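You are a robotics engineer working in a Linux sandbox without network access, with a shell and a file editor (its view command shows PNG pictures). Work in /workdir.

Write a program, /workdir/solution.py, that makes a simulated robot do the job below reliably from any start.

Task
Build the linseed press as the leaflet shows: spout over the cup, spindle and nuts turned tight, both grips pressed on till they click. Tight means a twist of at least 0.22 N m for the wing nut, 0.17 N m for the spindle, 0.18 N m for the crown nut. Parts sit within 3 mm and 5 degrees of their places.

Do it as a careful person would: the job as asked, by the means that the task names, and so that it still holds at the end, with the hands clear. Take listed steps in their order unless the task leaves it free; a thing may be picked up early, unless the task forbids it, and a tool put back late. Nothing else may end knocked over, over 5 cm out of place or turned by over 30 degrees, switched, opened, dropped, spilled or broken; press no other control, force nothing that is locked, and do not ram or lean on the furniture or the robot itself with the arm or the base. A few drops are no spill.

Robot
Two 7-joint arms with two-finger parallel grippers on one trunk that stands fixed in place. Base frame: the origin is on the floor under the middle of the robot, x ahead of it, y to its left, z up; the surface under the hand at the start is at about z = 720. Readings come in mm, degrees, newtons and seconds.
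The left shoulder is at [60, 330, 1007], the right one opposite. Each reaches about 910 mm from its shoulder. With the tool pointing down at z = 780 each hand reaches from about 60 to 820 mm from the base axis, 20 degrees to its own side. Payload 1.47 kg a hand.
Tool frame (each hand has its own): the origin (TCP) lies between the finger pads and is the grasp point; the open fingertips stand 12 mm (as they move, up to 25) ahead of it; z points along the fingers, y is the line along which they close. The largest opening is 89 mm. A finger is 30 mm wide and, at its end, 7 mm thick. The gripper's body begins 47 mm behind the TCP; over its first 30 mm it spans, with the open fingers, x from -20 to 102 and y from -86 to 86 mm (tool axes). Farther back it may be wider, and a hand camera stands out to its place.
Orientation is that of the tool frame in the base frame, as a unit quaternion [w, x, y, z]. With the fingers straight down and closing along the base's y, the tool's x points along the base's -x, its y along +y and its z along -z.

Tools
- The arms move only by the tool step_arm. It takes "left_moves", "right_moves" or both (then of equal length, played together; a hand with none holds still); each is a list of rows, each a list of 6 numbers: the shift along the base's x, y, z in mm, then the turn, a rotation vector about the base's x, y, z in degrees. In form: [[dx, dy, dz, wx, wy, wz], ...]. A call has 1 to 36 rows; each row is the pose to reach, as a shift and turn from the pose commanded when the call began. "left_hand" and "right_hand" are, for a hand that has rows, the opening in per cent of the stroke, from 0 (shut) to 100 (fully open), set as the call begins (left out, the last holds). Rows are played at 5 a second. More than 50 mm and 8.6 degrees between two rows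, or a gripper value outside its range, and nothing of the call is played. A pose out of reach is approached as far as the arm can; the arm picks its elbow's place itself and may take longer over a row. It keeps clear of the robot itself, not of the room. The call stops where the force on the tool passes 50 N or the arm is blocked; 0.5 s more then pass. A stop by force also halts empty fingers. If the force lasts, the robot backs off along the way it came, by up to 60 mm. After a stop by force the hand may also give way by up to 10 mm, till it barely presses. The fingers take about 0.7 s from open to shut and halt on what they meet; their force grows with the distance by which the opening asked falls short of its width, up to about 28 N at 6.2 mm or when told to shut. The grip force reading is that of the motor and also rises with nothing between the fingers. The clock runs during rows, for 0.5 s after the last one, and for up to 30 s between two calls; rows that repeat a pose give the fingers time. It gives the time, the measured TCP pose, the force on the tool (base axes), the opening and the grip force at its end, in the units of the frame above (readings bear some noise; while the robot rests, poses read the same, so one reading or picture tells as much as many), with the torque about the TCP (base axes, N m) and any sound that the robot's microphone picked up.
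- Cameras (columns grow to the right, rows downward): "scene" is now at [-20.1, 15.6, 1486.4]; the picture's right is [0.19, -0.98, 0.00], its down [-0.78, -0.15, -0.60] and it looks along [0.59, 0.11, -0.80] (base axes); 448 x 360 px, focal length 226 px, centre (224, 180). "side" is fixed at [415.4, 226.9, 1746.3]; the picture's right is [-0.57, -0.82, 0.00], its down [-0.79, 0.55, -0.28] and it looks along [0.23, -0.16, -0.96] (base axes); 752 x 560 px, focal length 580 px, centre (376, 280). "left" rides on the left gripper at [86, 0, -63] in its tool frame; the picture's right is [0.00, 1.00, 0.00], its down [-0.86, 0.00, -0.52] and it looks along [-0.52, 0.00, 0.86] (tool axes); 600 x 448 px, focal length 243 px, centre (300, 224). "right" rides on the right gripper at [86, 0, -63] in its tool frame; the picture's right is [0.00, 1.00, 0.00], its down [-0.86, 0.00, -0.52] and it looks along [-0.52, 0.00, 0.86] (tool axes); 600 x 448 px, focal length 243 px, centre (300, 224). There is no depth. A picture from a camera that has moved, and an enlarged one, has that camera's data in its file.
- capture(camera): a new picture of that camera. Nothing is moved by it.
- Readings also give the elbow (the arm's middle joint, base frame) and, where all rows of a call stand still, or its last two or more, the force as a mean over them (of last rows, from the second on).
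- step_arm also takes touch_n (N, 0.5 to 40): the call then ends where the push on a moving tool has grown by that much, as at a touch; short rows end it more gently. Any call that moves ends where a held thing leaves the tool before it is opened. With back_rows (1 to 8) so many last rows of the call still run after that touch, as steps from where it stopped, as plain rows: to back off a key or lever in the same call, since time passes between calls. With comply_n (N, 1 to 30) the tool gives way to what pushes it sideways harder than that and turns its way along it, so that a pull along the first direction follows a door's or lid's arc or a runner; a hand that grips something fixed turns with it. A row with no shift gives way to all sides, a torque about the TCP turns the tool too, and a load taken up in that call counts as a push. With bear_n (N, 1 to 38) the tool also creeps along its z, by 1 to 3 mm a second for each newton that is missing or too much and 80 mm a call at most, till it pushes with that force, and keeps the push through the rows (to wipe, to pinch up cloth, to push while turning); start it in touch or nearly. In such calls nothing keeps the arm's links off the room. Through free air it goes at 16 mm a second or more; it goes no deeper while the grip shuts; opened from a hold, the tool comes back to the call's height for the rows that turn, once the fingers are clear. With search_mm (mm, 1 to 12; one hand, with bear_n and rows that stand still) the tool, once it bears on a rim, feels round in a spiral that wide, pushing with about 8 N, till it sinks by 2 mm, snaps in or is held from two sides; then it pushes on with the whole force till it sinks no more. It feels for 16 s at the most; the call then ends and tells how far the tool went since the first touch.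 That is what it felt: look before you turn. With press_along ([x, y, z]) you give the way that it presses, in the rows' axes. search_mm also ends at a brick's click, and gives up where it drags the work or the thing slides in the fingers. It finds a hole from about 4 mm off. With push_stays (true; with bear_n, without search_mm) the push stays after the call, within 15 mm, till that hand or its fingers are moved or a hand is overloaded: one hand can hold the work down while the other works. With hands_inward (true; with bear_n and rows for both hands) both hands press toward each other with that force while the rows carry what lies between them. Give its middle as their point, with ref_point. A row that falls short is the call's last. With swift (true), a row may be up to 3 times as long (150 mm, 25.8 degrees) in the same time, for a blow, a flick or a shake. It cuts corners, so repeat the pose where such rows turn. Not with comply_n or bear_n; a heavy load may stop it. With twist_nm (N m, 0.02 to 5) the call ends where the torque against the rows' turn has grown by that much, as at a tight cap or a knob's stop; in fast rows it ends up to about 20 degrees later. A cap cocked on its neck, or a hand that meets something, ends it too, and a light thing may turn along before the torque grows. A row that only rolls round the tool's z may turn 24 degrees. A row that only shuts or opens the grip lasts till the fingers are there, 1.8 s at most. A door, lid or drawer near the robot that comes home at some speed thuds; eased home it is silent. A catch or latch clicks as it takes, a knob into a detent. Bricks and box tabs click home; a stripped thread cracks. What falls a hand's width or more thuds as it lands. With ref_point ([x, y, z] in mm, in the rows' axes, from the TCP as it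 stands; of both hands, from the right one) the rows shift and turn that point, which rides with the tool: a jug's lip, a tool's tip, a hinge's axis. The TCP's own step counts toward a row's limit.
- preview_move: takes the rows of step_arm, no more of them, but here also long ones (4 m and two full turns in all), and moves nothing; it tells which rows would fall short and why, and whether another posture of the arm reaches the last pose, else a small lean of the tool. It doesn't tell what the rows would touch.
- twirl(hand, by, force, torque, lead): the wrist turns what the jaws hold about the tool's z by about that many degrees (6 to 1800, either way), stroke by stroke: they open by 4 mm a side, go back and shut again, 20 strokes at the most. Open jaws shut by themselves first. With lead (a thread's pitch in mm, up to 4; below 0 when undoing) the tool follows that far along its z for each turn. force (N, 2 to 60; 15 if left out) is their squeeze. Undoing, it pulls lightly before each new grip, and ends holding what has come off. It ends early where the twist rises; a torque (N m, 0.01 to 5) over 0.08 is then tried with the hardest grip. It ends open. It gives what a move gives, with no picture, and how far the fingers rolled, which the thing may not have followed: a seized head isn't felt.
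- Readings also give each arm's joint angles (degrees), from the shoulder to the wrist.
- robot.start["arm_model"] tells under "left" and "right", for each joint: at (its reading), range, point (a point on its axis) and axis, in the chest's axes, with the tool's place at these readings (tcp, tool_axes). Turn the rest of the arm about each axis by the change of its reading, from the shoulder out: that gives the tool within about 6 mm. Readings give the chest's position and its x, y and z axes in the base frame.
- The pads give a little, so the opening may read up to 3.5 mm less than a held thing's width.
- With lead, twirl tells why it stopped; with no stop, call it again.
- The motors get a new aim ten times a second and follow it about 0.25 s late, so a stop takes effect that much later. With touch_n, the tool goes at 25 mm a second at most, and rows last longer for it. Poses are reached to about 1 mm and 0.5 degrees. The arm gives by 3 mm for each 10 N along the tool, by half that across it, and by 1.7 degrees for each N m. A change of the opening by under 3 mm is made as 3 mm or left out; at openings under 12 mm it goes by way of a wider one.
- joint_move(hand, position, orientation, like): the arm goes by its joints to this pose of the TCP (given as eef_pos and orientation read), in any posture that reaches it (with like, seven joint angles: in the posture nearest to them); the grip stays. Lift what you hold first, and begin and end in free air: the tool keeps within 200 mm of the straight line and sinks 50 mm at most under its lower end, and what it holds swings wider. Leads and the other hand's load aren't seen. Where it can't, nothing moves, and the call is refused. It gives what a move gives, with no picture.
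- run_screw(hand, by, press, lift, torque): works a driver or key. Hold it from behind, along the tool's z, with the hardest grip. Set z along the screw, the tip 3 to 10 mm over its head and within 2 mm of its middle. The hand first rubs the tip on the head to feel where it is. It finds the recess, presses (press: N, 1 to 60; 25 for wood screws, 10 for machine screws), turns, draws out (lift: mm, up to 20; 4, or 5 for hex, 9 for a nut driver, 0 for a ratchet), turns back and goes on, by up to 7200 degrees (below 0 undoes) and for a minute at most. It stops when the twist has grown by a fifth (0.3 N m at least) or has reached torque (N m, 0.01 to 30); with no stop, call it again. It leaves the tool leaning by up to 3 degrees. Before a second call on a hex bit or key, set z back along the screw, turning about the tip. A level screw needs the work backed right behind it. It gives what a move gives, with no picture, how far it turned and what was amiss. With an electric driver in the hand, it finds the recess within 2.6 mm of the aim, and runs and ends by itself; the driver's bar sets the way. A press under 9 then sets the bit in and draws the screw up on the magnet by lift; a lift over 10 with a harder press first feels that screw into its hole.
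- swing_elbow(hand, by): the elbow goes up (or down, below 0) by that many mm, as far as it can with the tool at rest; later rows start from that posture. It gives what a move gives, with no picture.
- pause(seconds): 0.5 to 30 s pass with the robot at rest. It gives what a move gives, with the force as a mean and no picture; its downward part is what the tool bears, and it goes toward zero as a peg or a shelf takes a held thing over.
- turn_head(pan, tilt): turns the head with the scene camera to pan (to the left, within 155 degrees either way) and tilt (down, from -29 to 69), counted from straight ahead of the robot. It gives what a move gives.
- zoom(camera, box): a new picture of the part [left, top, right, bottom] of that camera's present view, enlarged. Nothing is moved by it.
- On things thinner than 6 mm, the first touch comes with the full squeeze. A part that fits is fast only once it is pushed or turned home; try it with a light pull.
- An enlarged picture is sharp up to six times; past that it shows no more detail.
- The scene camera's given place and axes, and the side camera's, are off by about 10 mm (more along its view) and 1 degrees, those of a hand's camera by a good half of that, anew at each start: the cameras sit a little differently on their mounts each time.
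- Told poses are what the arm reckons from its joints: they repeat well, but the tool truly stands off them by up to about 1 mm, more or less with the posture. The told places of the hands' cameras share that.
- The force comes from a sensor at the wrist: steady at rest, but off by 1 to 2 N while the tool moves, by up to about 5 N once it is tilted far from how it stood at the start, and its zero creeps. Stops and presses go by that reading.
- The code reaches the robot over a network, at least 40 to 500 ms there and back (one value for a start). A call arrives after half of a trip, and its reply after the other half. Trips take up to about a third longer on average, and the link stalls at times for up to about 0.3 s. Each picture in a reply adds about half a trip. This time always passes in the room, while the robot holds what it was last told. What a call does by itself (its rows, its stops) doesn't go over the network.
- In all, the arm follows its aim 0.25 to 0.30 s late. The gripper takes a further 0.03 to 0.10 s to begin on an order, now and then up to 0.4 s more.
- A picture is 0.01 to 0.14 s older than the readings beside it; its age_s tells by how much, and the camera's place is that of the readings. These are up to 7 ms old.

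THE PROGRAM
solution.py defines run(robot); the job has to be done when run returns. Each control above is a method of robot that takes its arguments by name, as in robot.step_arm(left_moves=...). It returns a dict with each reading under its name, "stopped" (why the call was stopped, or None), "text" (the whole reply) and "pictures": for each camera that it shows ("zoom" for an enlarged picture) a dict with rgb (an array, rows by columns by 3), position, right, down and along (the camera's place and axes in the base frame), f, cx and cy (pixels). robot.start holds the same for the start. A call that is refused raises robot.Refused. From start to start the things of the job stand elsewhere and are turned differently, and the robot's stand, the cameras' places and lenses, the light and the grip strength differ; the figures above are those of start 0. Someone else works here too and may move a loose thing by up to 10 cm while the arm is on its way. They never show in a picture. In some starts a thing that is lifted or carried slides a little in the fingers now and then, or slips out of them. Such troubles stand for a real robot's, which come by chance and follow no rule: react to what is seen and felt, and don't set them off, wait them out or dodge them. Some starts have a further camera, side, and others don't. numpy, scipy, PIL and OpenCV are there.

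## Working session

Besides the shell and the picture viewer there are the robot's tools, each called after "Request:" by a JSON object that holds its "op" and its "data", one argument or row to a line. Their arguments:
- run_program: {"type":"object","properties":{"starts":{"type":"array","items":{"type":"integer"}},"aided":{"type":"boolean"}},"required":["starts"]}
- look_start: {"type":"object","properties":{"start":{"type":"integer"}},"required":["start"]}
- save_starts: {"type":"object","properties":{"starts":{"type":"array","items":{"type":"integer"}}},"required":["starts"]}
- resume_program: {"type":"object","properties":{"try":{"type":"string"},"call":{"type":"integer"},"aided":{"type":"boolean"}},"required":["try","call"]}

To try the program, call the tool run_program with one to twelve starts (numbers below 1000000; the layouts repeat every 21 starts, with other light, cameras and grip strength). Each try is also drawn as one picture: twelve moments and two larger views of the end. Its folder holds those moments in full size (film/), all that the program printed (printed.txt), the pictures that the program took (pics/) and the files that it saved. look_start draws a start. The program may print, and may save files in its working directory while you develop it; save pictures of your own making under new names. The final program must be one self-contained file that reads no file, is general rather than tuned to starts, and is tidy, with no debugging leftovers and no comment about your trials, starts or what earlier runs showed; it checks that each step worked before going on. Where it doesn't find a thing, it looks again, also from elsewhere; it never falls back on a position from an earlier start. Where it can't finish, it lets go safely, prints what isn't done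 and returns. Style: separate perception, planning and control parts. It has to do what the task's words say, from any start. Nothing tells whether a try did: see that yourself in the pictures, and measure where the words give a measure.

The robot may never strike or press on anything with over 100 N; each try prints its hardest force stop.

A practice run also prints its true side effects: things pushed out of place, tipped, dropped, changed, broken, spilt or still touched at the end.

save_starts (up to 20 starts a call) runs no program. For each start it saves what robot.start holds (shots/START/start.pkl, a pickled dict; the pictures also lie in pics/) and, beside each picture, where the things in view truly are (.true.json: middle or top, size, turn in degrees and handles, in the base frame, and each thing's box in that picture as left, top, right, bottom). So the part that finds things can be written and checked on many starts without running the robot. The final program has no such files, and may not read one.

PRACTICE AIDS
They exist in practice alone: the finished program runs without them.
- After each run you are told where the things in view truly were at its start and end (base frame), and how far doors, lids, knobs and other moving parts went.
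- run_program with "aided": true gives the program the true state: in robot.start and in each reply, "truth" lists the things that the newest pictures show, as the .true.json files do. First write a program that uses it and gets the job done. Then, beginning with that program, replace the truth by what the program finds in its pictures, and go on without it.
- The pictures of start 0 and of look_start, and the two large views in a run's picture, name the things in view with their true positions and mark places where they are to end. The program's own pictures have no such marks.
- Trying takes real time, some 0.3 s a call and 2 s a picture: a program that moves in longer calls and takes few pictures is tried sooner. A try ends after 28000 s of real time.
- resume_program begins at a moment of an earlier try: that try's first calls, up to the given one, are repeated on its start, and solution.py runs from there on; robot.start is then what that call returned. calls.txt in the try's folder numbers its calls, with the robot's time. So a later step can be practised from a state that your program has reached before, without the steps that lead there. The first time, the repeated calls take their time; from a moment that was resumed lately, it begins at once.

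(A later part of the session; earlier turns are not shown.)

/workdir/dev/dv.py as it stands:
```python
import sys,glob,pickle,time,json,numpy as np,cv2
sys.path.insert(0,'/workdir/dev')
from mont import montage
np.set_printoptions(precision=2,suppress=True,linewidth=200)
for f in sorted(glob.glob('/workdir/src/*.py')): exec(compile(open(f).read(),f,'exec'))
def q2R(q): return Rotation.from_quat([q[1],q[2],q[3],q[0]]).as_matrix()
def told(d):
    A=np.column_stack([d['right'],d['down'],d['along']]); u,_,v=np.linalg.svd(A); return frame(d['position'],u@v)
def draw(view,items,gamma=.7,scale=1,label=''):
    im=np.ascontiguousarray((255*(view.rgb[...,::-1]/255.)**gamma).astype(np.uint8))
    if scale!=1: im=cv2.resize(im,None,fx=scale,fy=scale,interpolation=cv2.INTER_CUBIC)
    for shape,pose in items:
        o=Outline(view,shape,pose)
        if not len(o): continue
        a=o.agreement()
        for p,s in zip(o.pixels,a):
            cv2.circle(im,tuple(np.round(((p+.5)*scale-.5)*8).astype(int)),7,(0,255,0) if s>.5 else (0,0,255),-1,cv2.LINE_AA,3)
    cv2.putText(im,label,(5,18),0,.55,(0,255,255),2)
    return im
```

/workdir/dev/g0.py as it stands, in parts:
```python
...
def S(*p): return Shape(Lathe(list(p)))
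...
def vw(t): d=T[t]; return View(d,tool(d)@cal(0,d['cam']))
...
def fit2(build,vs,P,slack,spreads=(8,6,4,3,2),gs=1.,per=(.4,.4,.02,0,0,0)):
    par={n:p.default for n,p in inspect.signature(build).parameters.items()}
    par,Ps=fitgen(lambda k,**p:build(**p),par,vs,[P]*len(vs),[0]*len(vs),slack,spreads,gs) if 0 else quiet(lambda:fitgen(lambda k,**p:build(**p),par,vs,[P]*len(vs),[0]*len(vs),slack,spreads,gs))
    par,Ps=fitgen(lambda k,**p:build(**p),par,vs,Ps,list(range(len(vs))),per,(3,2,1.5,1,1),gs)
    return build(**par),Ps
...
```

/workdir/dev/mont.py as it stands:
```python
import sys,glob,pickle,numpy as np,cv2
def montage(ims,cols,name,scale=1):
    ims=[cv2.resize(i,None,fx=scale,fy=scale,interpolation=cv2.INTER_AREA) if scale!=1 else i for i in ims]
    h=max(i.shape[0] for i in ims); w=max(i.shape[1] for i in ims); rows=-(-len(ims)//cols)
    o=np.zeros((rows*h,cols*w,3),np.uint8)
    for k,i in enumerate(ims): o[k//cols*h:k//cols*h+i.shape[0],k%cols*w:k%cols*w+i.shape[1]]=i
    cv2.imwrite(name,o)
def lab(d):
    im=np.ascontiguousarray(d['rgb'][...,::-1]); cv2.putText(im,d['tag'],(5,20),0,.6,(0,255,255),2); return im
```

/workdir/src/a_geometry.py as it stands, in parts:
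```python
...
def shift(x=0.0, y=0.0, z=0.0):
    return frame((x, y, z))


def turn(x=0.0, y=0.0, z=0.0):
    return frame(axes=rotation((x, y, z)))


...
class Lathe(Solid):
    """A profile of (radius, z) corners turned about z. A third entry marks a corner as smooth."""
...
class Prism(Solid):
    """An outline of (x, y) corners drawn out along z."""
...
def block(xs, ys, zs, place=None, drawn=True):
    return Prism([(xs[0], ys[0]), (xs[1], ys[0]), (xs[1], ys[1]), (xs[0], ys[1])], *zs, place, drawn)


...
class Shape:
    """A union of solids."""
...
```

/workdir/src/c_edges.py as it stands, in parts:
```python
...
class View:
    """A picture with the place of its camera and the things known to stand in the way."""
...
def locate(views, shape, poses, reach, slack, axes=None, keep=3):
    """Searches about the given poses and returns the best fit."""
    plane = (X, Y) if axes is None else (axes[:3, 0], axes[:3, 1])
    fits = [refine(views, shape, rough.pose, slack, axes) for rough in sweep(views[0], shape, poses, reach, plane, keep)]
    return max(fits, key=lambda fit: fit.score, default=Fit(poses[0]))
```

View /tmp/a.png

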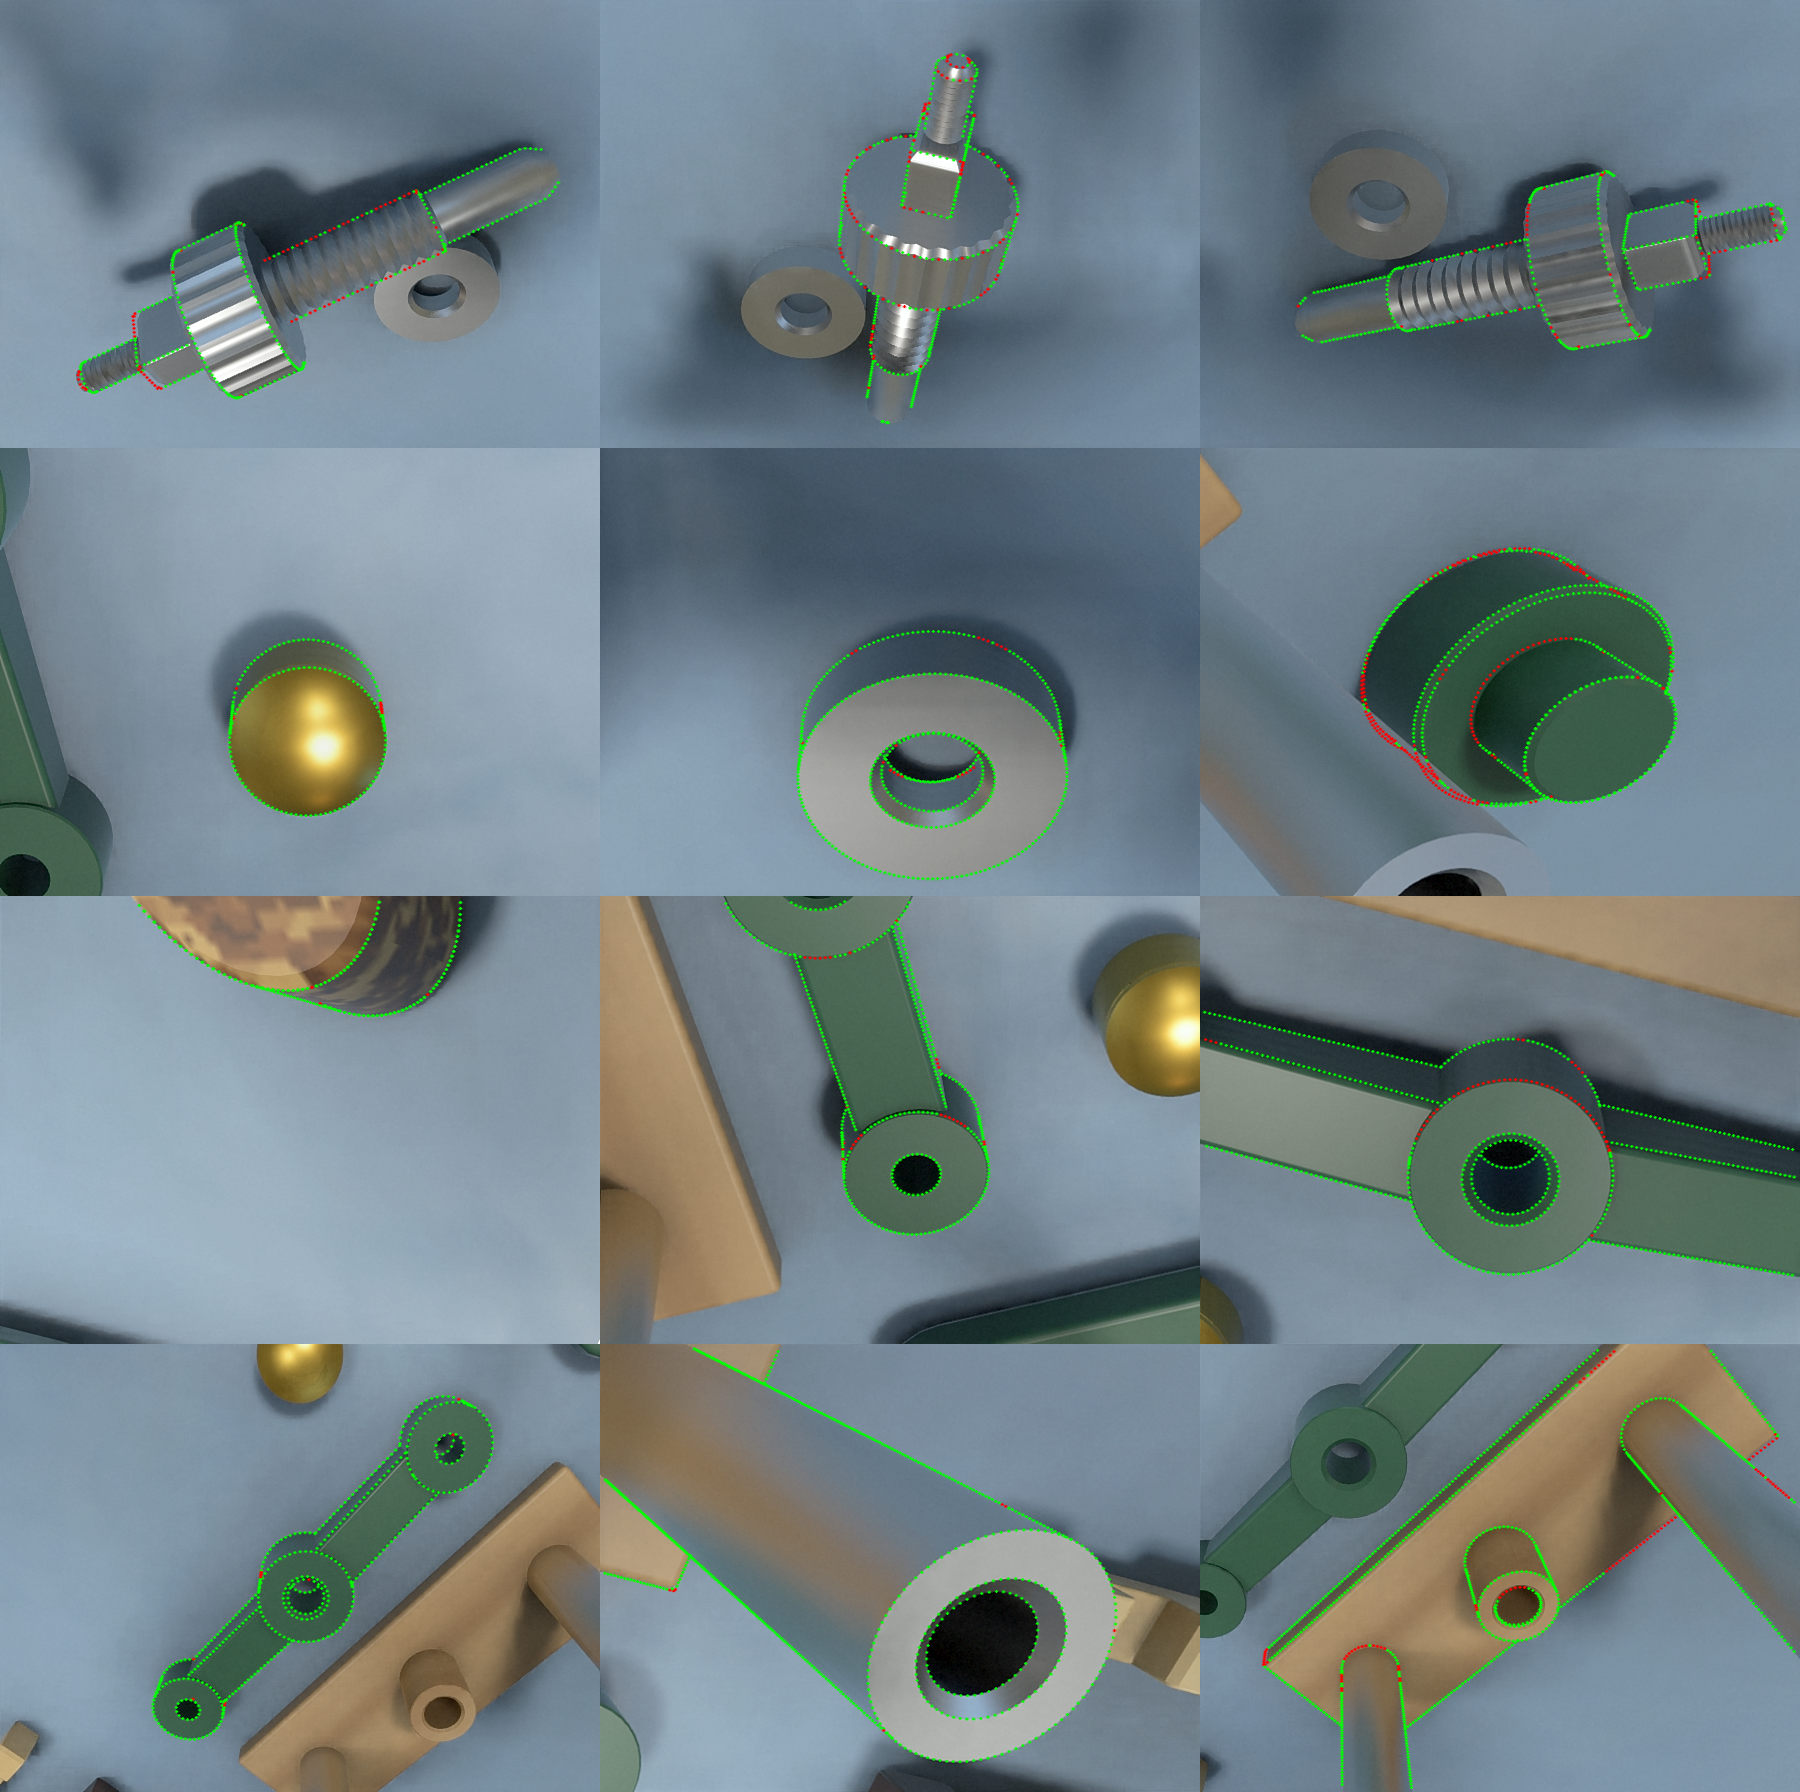

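```bash
cd /workdir; cat > /tmp/c6.py <<'E'
exec(open('/workdir/dev/g0.py').read())
ims=[]
def views(n): return [vw(t) for t in T if t.split()[0] in n.split()]
def up(n,build,pos,yaws=(0,),z=720.3,show=(1,),sl=(2,2,.01,0,0,0),**k):
    vs=views(n); sh=build(); fs=[locate([v],sh,[shift(*pos,z)@turn(z=a) for a in yaws],8,[3,3,0,0,0,5*(len(yaws)>1)]) for v in vs]
    f=max(fs,key=lambda f:f.score); print(n,end=': ')
    if len(yaws)>1: sl=(2,2,.01,0,0,2)
    sh,Ps=fit2(build,vs,f.pose,sl,**k); ims.extend(draw(vs[k],[(sh,Ps[k])]) for k in show); print('   ',Ps[0][:3,3],round(yaw(Ps[0]),1))
sp=(5,4,3,2)
up('cup',lambda r=21,a=31,b=19.5,c=18,d=31,e=1.2,H=32:S((0,0),(r-e,0),(r,e),(r,a),(b,H),(c,d),(c,3,0),(0,3)),(485,421),spreads=sp)
up('plate',lambda r=21.5,H=12,h=5.5,a=10.6,b=20,c=18.2,d=17.2,e=16.3,f=12.2,g=11.3,i=10.3,j=11:S((h,0),(r,0),(r,a),(b,H),(c,H),(d,j),(e,H),(f,H),(g,j),(i,H),(h,H)),(526,345),spreads=sp)
up('ring',lambda r=29,H=22,a=17.2,b=28.3,c=18,d=25.1,e=21,f=24.1,g=23.1,h=22.1,i=21,j=5:S((h,j),(25.4,j,0),(25.4,0,0),(r,0),(r,a),(b,c),(d,c),(d,e),(f,H),(g,H),(h,i)),(651,297),spreads=sp)
up('pan',lambda r=42,a=39,b=3,c=5,d=9,e=3.5,f=11.5,w=10,wi=7.5,l=66,h=17.5:Shape(Lathe([(0,0),(r,0),(r,h),(a,h),(a,b),(c,b),(c,d),(e,f),(0,f)]),block((-w,-wi),(-l,-41),(0,h)),block((wi,w),(-l,-41),(0,h)),block((-w,w),(-l,-41),(0,b))),(705,444),range(90,110,2),show=(0,1),spreads=sp)
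def nut(h=4.3,r=9.3,b=10.5,t=1.5,x1=20,z1=12.4,x2=19,z2=18.8,x3=14.3,z3=20,z0=1,x4=7):
    wing=lambda s:Prism([(r-1,z0),(r+.2,z0),(x1,z1),(x2,z2),(x3,z3),(x4,b)],-t,t,turn(z=s)@turn(x=90))
    return Shape(Lathe([(h,0),(r,0),(r,b),(h,b)]),wing(0),wing(180))
up('nut',nut,(540,200),range(0,180,4),show=(0,2),spreads=sp)
def bar(r=12,h=11.5,x=52,pr=4,pz=26.2,tr=3,H=28,w1=8.5,w2=6.3,ah=11.5,mx=13.3,my=11.4,mh=12,hx=6.5,hy=4.5):
    ends=[Lathe([(0,0),(r,0),(r,h),(pr,h),(pr,pz),(tr,H),(0,H)],shift(s*x)) for s in(1,-1)]
    arms=[Prism([(s*mx,-w1),(s*(x-8),-w2),(s*(x-8),w2),(s*mx,w1)],0,ah) for s in (1,-1)]
    return Shape(*ends,*arms,block((hx,mx),(-my,my),(0,mh)),block((-mx,-hx),(-my,my),(0,mh)),block((-hx,hx),(hy,my),(0,mh)),block((-hx,hx),(-my,-hy),(0,mh)))
up('bar',bar,(377,82),range(33,46,2),show=(1,2),spreads=sp)
montage(ims,3,'/tmp/a.png')
E
python /tmp/c6.py
```

```text
cup: r=20.93 a=31.90 b=19.40 c=17.87 d=31.92 e=2.01 H=33.01 | score 0.932
    [485.26 421.03 720.31] -0.0
plate: r=21.66 H=12.02 h=5.52 a=10.42 b=20.18 c=18.36 d=17.38 e=16.41 f=12.39 g=11.42 i=10.46 j=10.98 | score 0.919
    [526.26 344.7  720.27] 0.0
ring: r=29.54 H=21.20 a=16.44 b=28.92 c=17.20 d=24.52 e=21.25 f=23.48 g=23.48 h=22.48 i=20.17 j=4.68 | score 0.843
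    [650.37 297.78 720.09] 0.0
pan: r=42.00 a=38.97 b=3.07 c=4.97 d=8.74 e=3.51 f=11.16 w=9.58 wi=6.68 l=65.73 h=17.08 | score 0.811
    [704.73 443.98 720.2 ] 98.9
nut: h=4.30 r=9.04 b=11.56 t=1.68 x1=19.54 z1=12.80 x2=19.06 z2=19.10 x3=14.18 z3=19.69 z0=0.65 x4=7.95 | score 0.753
    [539.09 199.5  720.29] 16.9
bar: r=11.90 h=10.86 x=51.80 pr=3.94 pz=26.30 tr=2.95 H=27.86 w1=8.39 w2=6.27 ah=11.92 mx=13.23 my=11.31 mh=11.78 hx=6.40 hy=4.51 | score 0.8
    [375.95  82.04 720.28] 39.1
```

View /tmp/a.png

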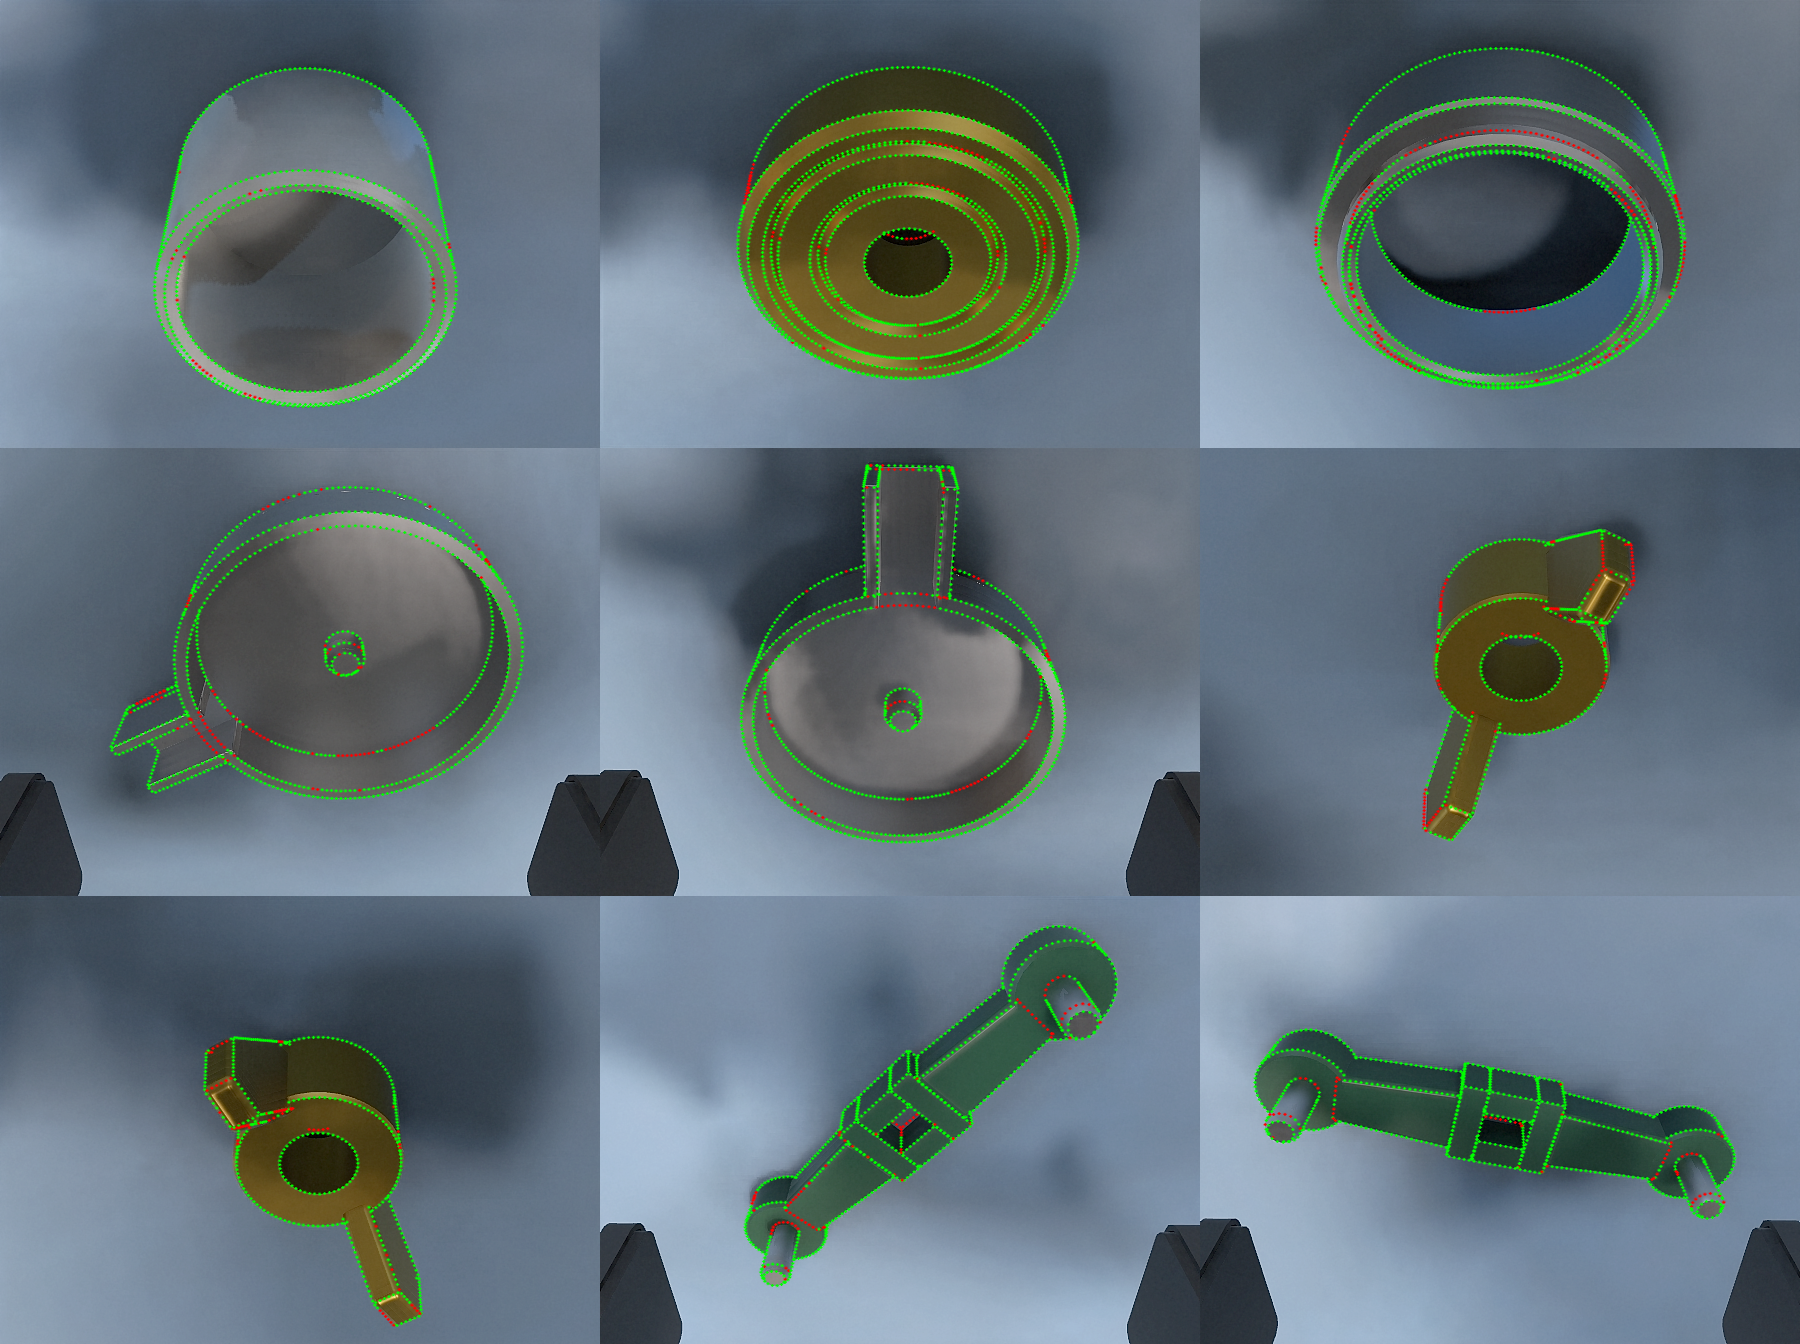

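```bash
cd /workdir; cat > /tmp/a.py <<'E'
exec(open('/workdir/dev/dv.py').read())
ims=[]
for s in (2,6,11,12):
    L=pickle.load(open(f'/workdir/runs/011_start{s}/log.pkl','rb'))
    D={d['tag']:d for d in L}
    st=pickle.load(open(f'/workdir/shots/{s}/start.pkl','rb'))
    ims+=[draw(View(D['full left 750'],np.eye(4)),[],.7,label=str(s)),draw(View(D['full right 750'],np.eye(4)),[],.7),draw(View(st['pictures']['scene'],np.eye(4)),[],.7,1.24)]
montage(ims,3,'/tmp/a.png')
import glob
for s in range(20):
    tr={}
    for f in glob.glob(f'/workdir/shots/{s}/pics/*.true.json'):
        j=json.load(open(f)); j=j if isinstance(j,list) else j['things']
        for t in j: tr[t['name'],tuple(t.get('centre',t.get('top')))]=t
    o=[]
    for (n,c),t in tr.items():
        r=min(np.hypot(c[0]-60,c[1]-330),np.hypot(c[0]-60,c[1]+330))
        if r>740 or n=='press base' or (r>690 and n in('crosshead','turning bar','wing nut')): o.append(f"{n.split()[-1]}({c[0]:.0f},{c[1]:.0f},r{r:.0f},y{t.get('yaw',0):.0f})")
    print(s,' '.join(o))
E
python /tmp/a.py
```

```text
0 base(603,36,r617,y-90) ring(774,86,r755,y-46) puck(771,0,r784,y-164) piston(819,-68,r803,y173)
1 base(537,45,r556,y-90) puck(774,-48,r768,y-65)
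2 base(620,23,r639,y-88) puck(771,0,r784,y88) bar(867,-228,r813,y-160)
3 base(601,-105,r586,y-91) ring(762,-37,r761,y-95) puck(789,-156,r749,y-167)
4 base(537,-55,r551,y-90)
5 base(569,43,r584,y-91)
6 base(600,-39,r613,y-93) ring(786,-26,r787,y25) crosshead(916,-244,r860,y112)
7 base(575,43,r590,y-88) puck(750,23,r755,y-18)
8 base(545,106,r534,y-89) piston(731,2,r747,y97) crosshead(749,-175,r706,y88)
9 base(587,45,r599,y-90) bar(783,41,r779,y-90)
10 base(585,-62,r589,y-89) ring(798,-20,r800,y95) ring(788,80,r770,y18) nut(816,-206,r766,y123)
11 base(580,-19,r606,y170) pan(896,-154,r854,y-86) nut(916,-259,r859,y133)
12 base(704,-153,r668,y-175)
13 base(587,-55,r594,y-90) pan(756,49,r751,y-11) bar(838,-135,r802,y177)
14 base(599,-55,r605,y-89) cup(806,120,r775,y-16) pan(770,-35,r769,y-105) piston(835,-247,r779,y-22) nut(726,-130,r695,y-111)
15 base(584,-45,r596,y-89) puck(772,-78,r755,y151) nut(804,-194,r756,y82)
16 base(537,-5,r577,y-90) bar(743,-93,r723,y100) nut(764,-249,r709,y140)
17 base(600,-55,r606,y174) ring(771,-36,r769,y-55) washer(861,-130,r826,y-24) washer(839,-375,r780,y-132) bar(920,-277,r862,y110) nut(822,-220,r770,y-98)
18 base(613,-1,r643,y-89) ring(764,-53,r757,y-82) nut(842,-137,r805,y31)
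19 base(515,-58,r530,y-93) nut(854,-180,r808,y101)
```

View /tmp/a.png

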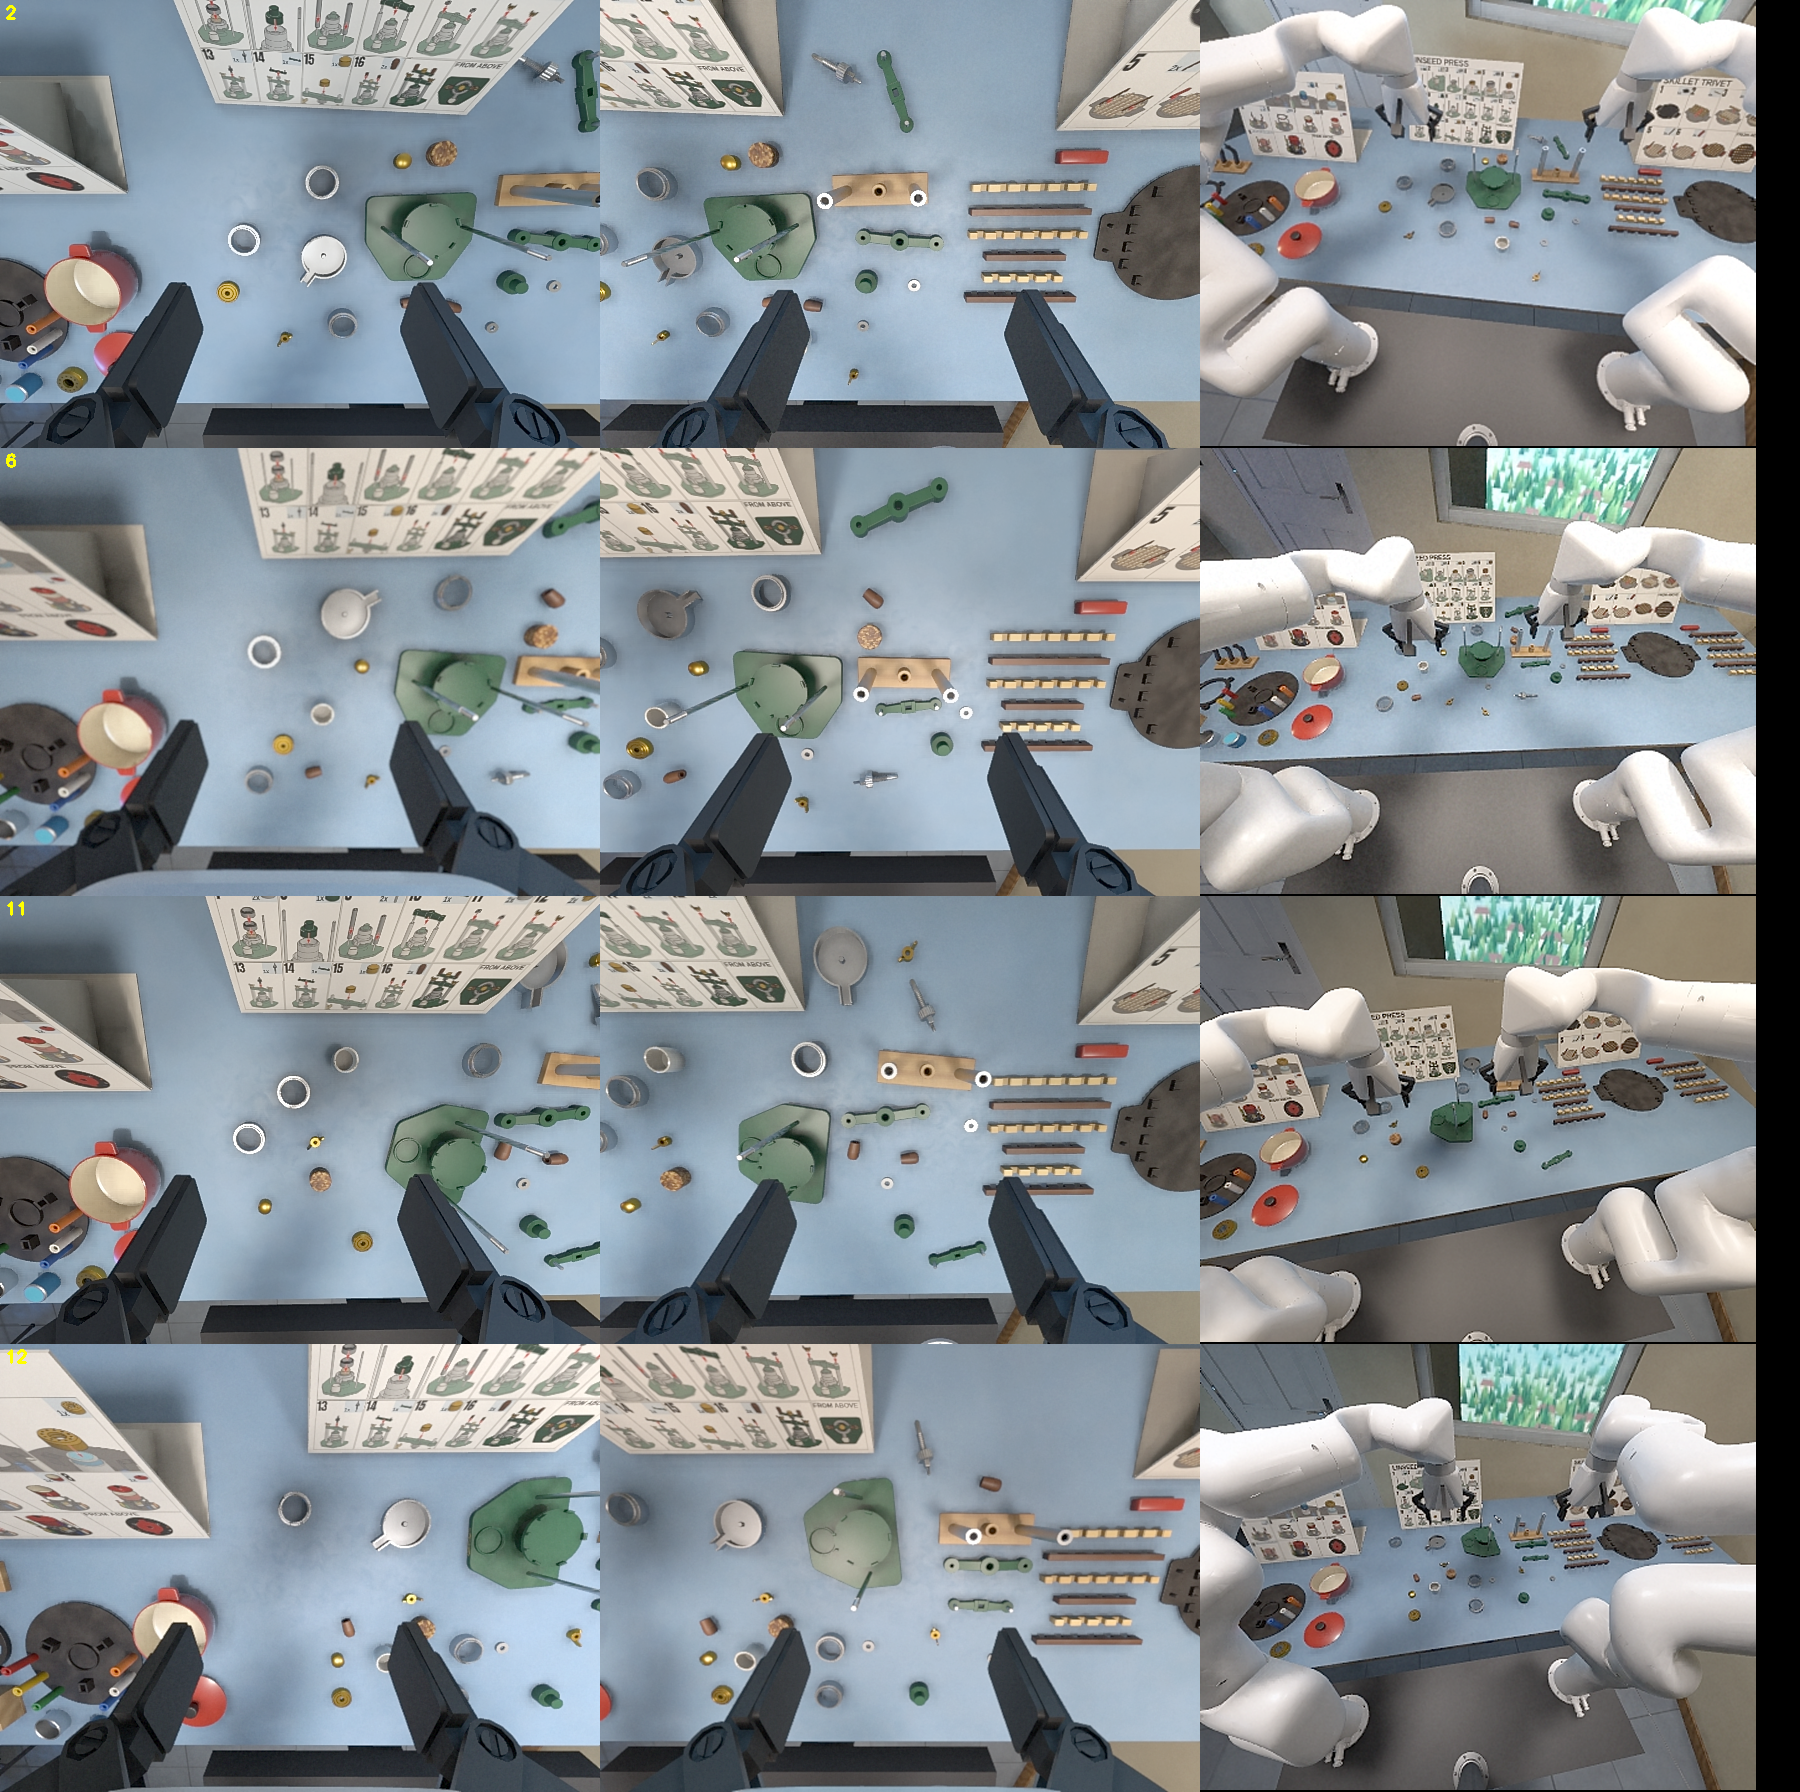

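```bash
cd /workdir; python - <<'E'
import pickle,numpy as np
np.set_printoptions(precision=1,suppress=True,linewidth=200)
st=pickle.load(open('shots/0/start.pkl','rb'))
print([k for k in st])
for h in('left','right'):
    m=st['arm_model'][h]
    for k in m: print(h,k,np.array(m[k]).tolist() if not isinstance(m[k],str) else m[k])
for s in range(0,20,3):
    st=pickle.load(open(f'shots/{s}/start.pkl','rb')); print(s,st['left_eef_pos'],st['right_eef_pos'],st['chest position'],st['left_joint angles'],st['right_joint angles'],list(st['pictures']))
E
cat runs/011_start0/calls.txt | cut -c1-150 | head -20
```

```text
['stopped', 'text', 't', 'left_eef_pos', 'left_orientation', 'left_contact_force', 'left_moment', 'left_gripper_width', 'left_gripper_force', 'left_joint angles', 'left_elbow', 'right_eef_pos', 'right_orientation', 'right_contact_force', 'right_moment', 'right_gripper_width', 'right_gripper_force', 'right_joint angles', 'right_elbow', 'chest position', 'chest axes', 'head pan, tilt', 'pictures', 'arm_model']
left at [37.78, -20.16, -14.81, 118.21, -5.13, 81.39, -155.37]
left range [[-175.0, 175.0], [-116.0, 118.0], [-175.0, 175.0], [-3.0, 181.0], [-175.0, 175.0], [-95.0, 178.0], [-175.0, 175.0]]
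left point [[60.0, 330.0, 0.0], [60.0, 330.0, 0.0], [-19.8, 391.9, 275.0], [26.1, 373.3, 292.5], [347.3, 233.7, 317.5], [347.3, 233.7, 317.5], [416.4, 202.1, 220.4]]
left axis [[0.0, 0.0, -1.0], [0.6126, 0.7904, 0.0], [0.2724, -0.2111, -0.9387], [0.4026, 0.9111, -0.0881], [-0.8989, 0.4117, 0.1501], [0.4165, 0.9091, 0.0004], [0.0001, -0.0005, 1.0]]
left slides [False, False, False, False, False, False, False]
left tcp [416.4, 202.2, 70.6]
left tool_axes [[-1.0, -0.0003, 0.0001], [-0.0003, 1.0, 0.0005], [-0.0001, 0.0005, -1.0]]
right at [79.46, -32.94, -45.4, 119.14, -22.78, 85.65, -139.17]
right range [[-175.0, 175.0], [-116.0, 118.0], [-175.0, 175.0], [-3.0, 181.0], [-175.0, 175.0], [-95.0, 178.0], [-175.0, 175.0]]
right point [[60.0, -330.0, 0.0], [60.0, -330.0, 0.0], [30.8, -486.6, 245.9], [73.3, -463.0, 265.9], [355.2, -258.8, 311.4], [355.2, -258.8, 311.4], [412.7, -208.9, 214.4]]
right axis [[0.0, 0.0, 1.0], [-0.9831, 0.183, 0.0], [-0.0995, -0.5346, 0.8392], [-0.581, 0.7159, 0.3871], [0.754, 0.6526, -0.0752], [-0.6544, 0.7562, 0.001], [-0.0002, 0.0012, -1.0]]
right slides [False, False, False, False, False, False, False]
right tcp [412.7, -208.8, 64.7]
right tool_axes [[-1.0, -0.0007, 0.0002], [-0.0007, 1.0, 0.0012], [-0.0002, 0.0012, -1.0]]
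0 [416.4, 202.5, 1077.5] [412.9, -208.7, 1071.5] [0.0, -0.2, 1006.9] [37.8, -20.2, -14.8, 118.2, -5.1, 81.4, -155.4] [79.5, -32.9, -45.4, 119.1, -22.8, 85.6, -139.2] ['scene', 'right', 'left', 'side']
3 [445.1, 127.6, 1002.0] [382.0, -261.4, 1078.8] [0.0, 0.0, 1006.9] [40.4, -7.9, -12.0, 119.6, -1.8, 68.2, -150.7] [74.0, -44.1, -41.0, 124.0, -27.1, 91.9, -139.0] ['scene', 'right', 'left', 'side']
6 [439.5, 145.6, 999.5] [469.5, -227.4, 1010.5] [0.1, 0.0, 1007.2] [39.8, -10.5, -12.9, 122.5, -2.5, 67.8, -151.9] [92.3, -31.5, -64.8, 119.5, -29.0, 77.0, -141.6] ['scene', 'right', 'left', 'side']
9 [411.1, 213.8, 1023.9] [457.8, -67.1, 1024.9] [0.0, -0.0, 1007.2] [82.7, -37.1, -50.0, 126.9, -28.0, 80.2, -135.6] [28.2, -0.3, 5.2, 107.7, 0.1, 72.6, -146.6] ['scene', 'right', 'left', 'side']
12 [499.4, -8.7, 1063.6] [447.4, -397.0, 1076.1] [-0.0, 0.0, 1007.1] [21.9, 16.3, 19.3, 81.4, -5.4, 83.2, -138.9] [-61.6, -23.8, 41.8, 115.5, 15.6, 83.0, 155.6] ['scene', 'right', 'left', 'side']
15 [433.5, 163.2, 1026.0] [480.6, -228.9, 992.5] [-0.1, -0.0, 1007.0] [39.5, -13.8, -13.9, 121.2, -3.5, 72.2, -152.8] [75.3, -15.4, -56.6, 121.1, -13.9, 68.1, -155.3] ['scene', 'right', 'left', 'side']
18 [421.3, 190.7, 1015.0] [553.5, -245.6, 988.9] [0.1, 0.1, 1007.1] [38.5, -18.0, -15.3, 126.6, -5.0, 70.9, -154.4] [-63.2, 32.6, 88.7, 105.3, -33.7, 76.5, -145.8] ['scene', 'right', 'left', 'side']
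1 0.8 s step_arm
2 1.6 s step_arm
3 5.8 s joint_move
4 9.7 s joint_move
5 9.7 s capture
6 9.8 s zoom
7 9.9 s zoom
8 9.9 s zoom
9 10.0 s zoom
10 10.1 s capture
11 10.2 s zoom
12 10.3 s zoom
13 10.4 s zoom
14 10.5 s zoom
15 12.4 s joint_move
16 14.6 s joint_move
17 14.7 s capture
18 14.7 s zoom
19 14.8 s zoom
20 14.9 s zoom
```

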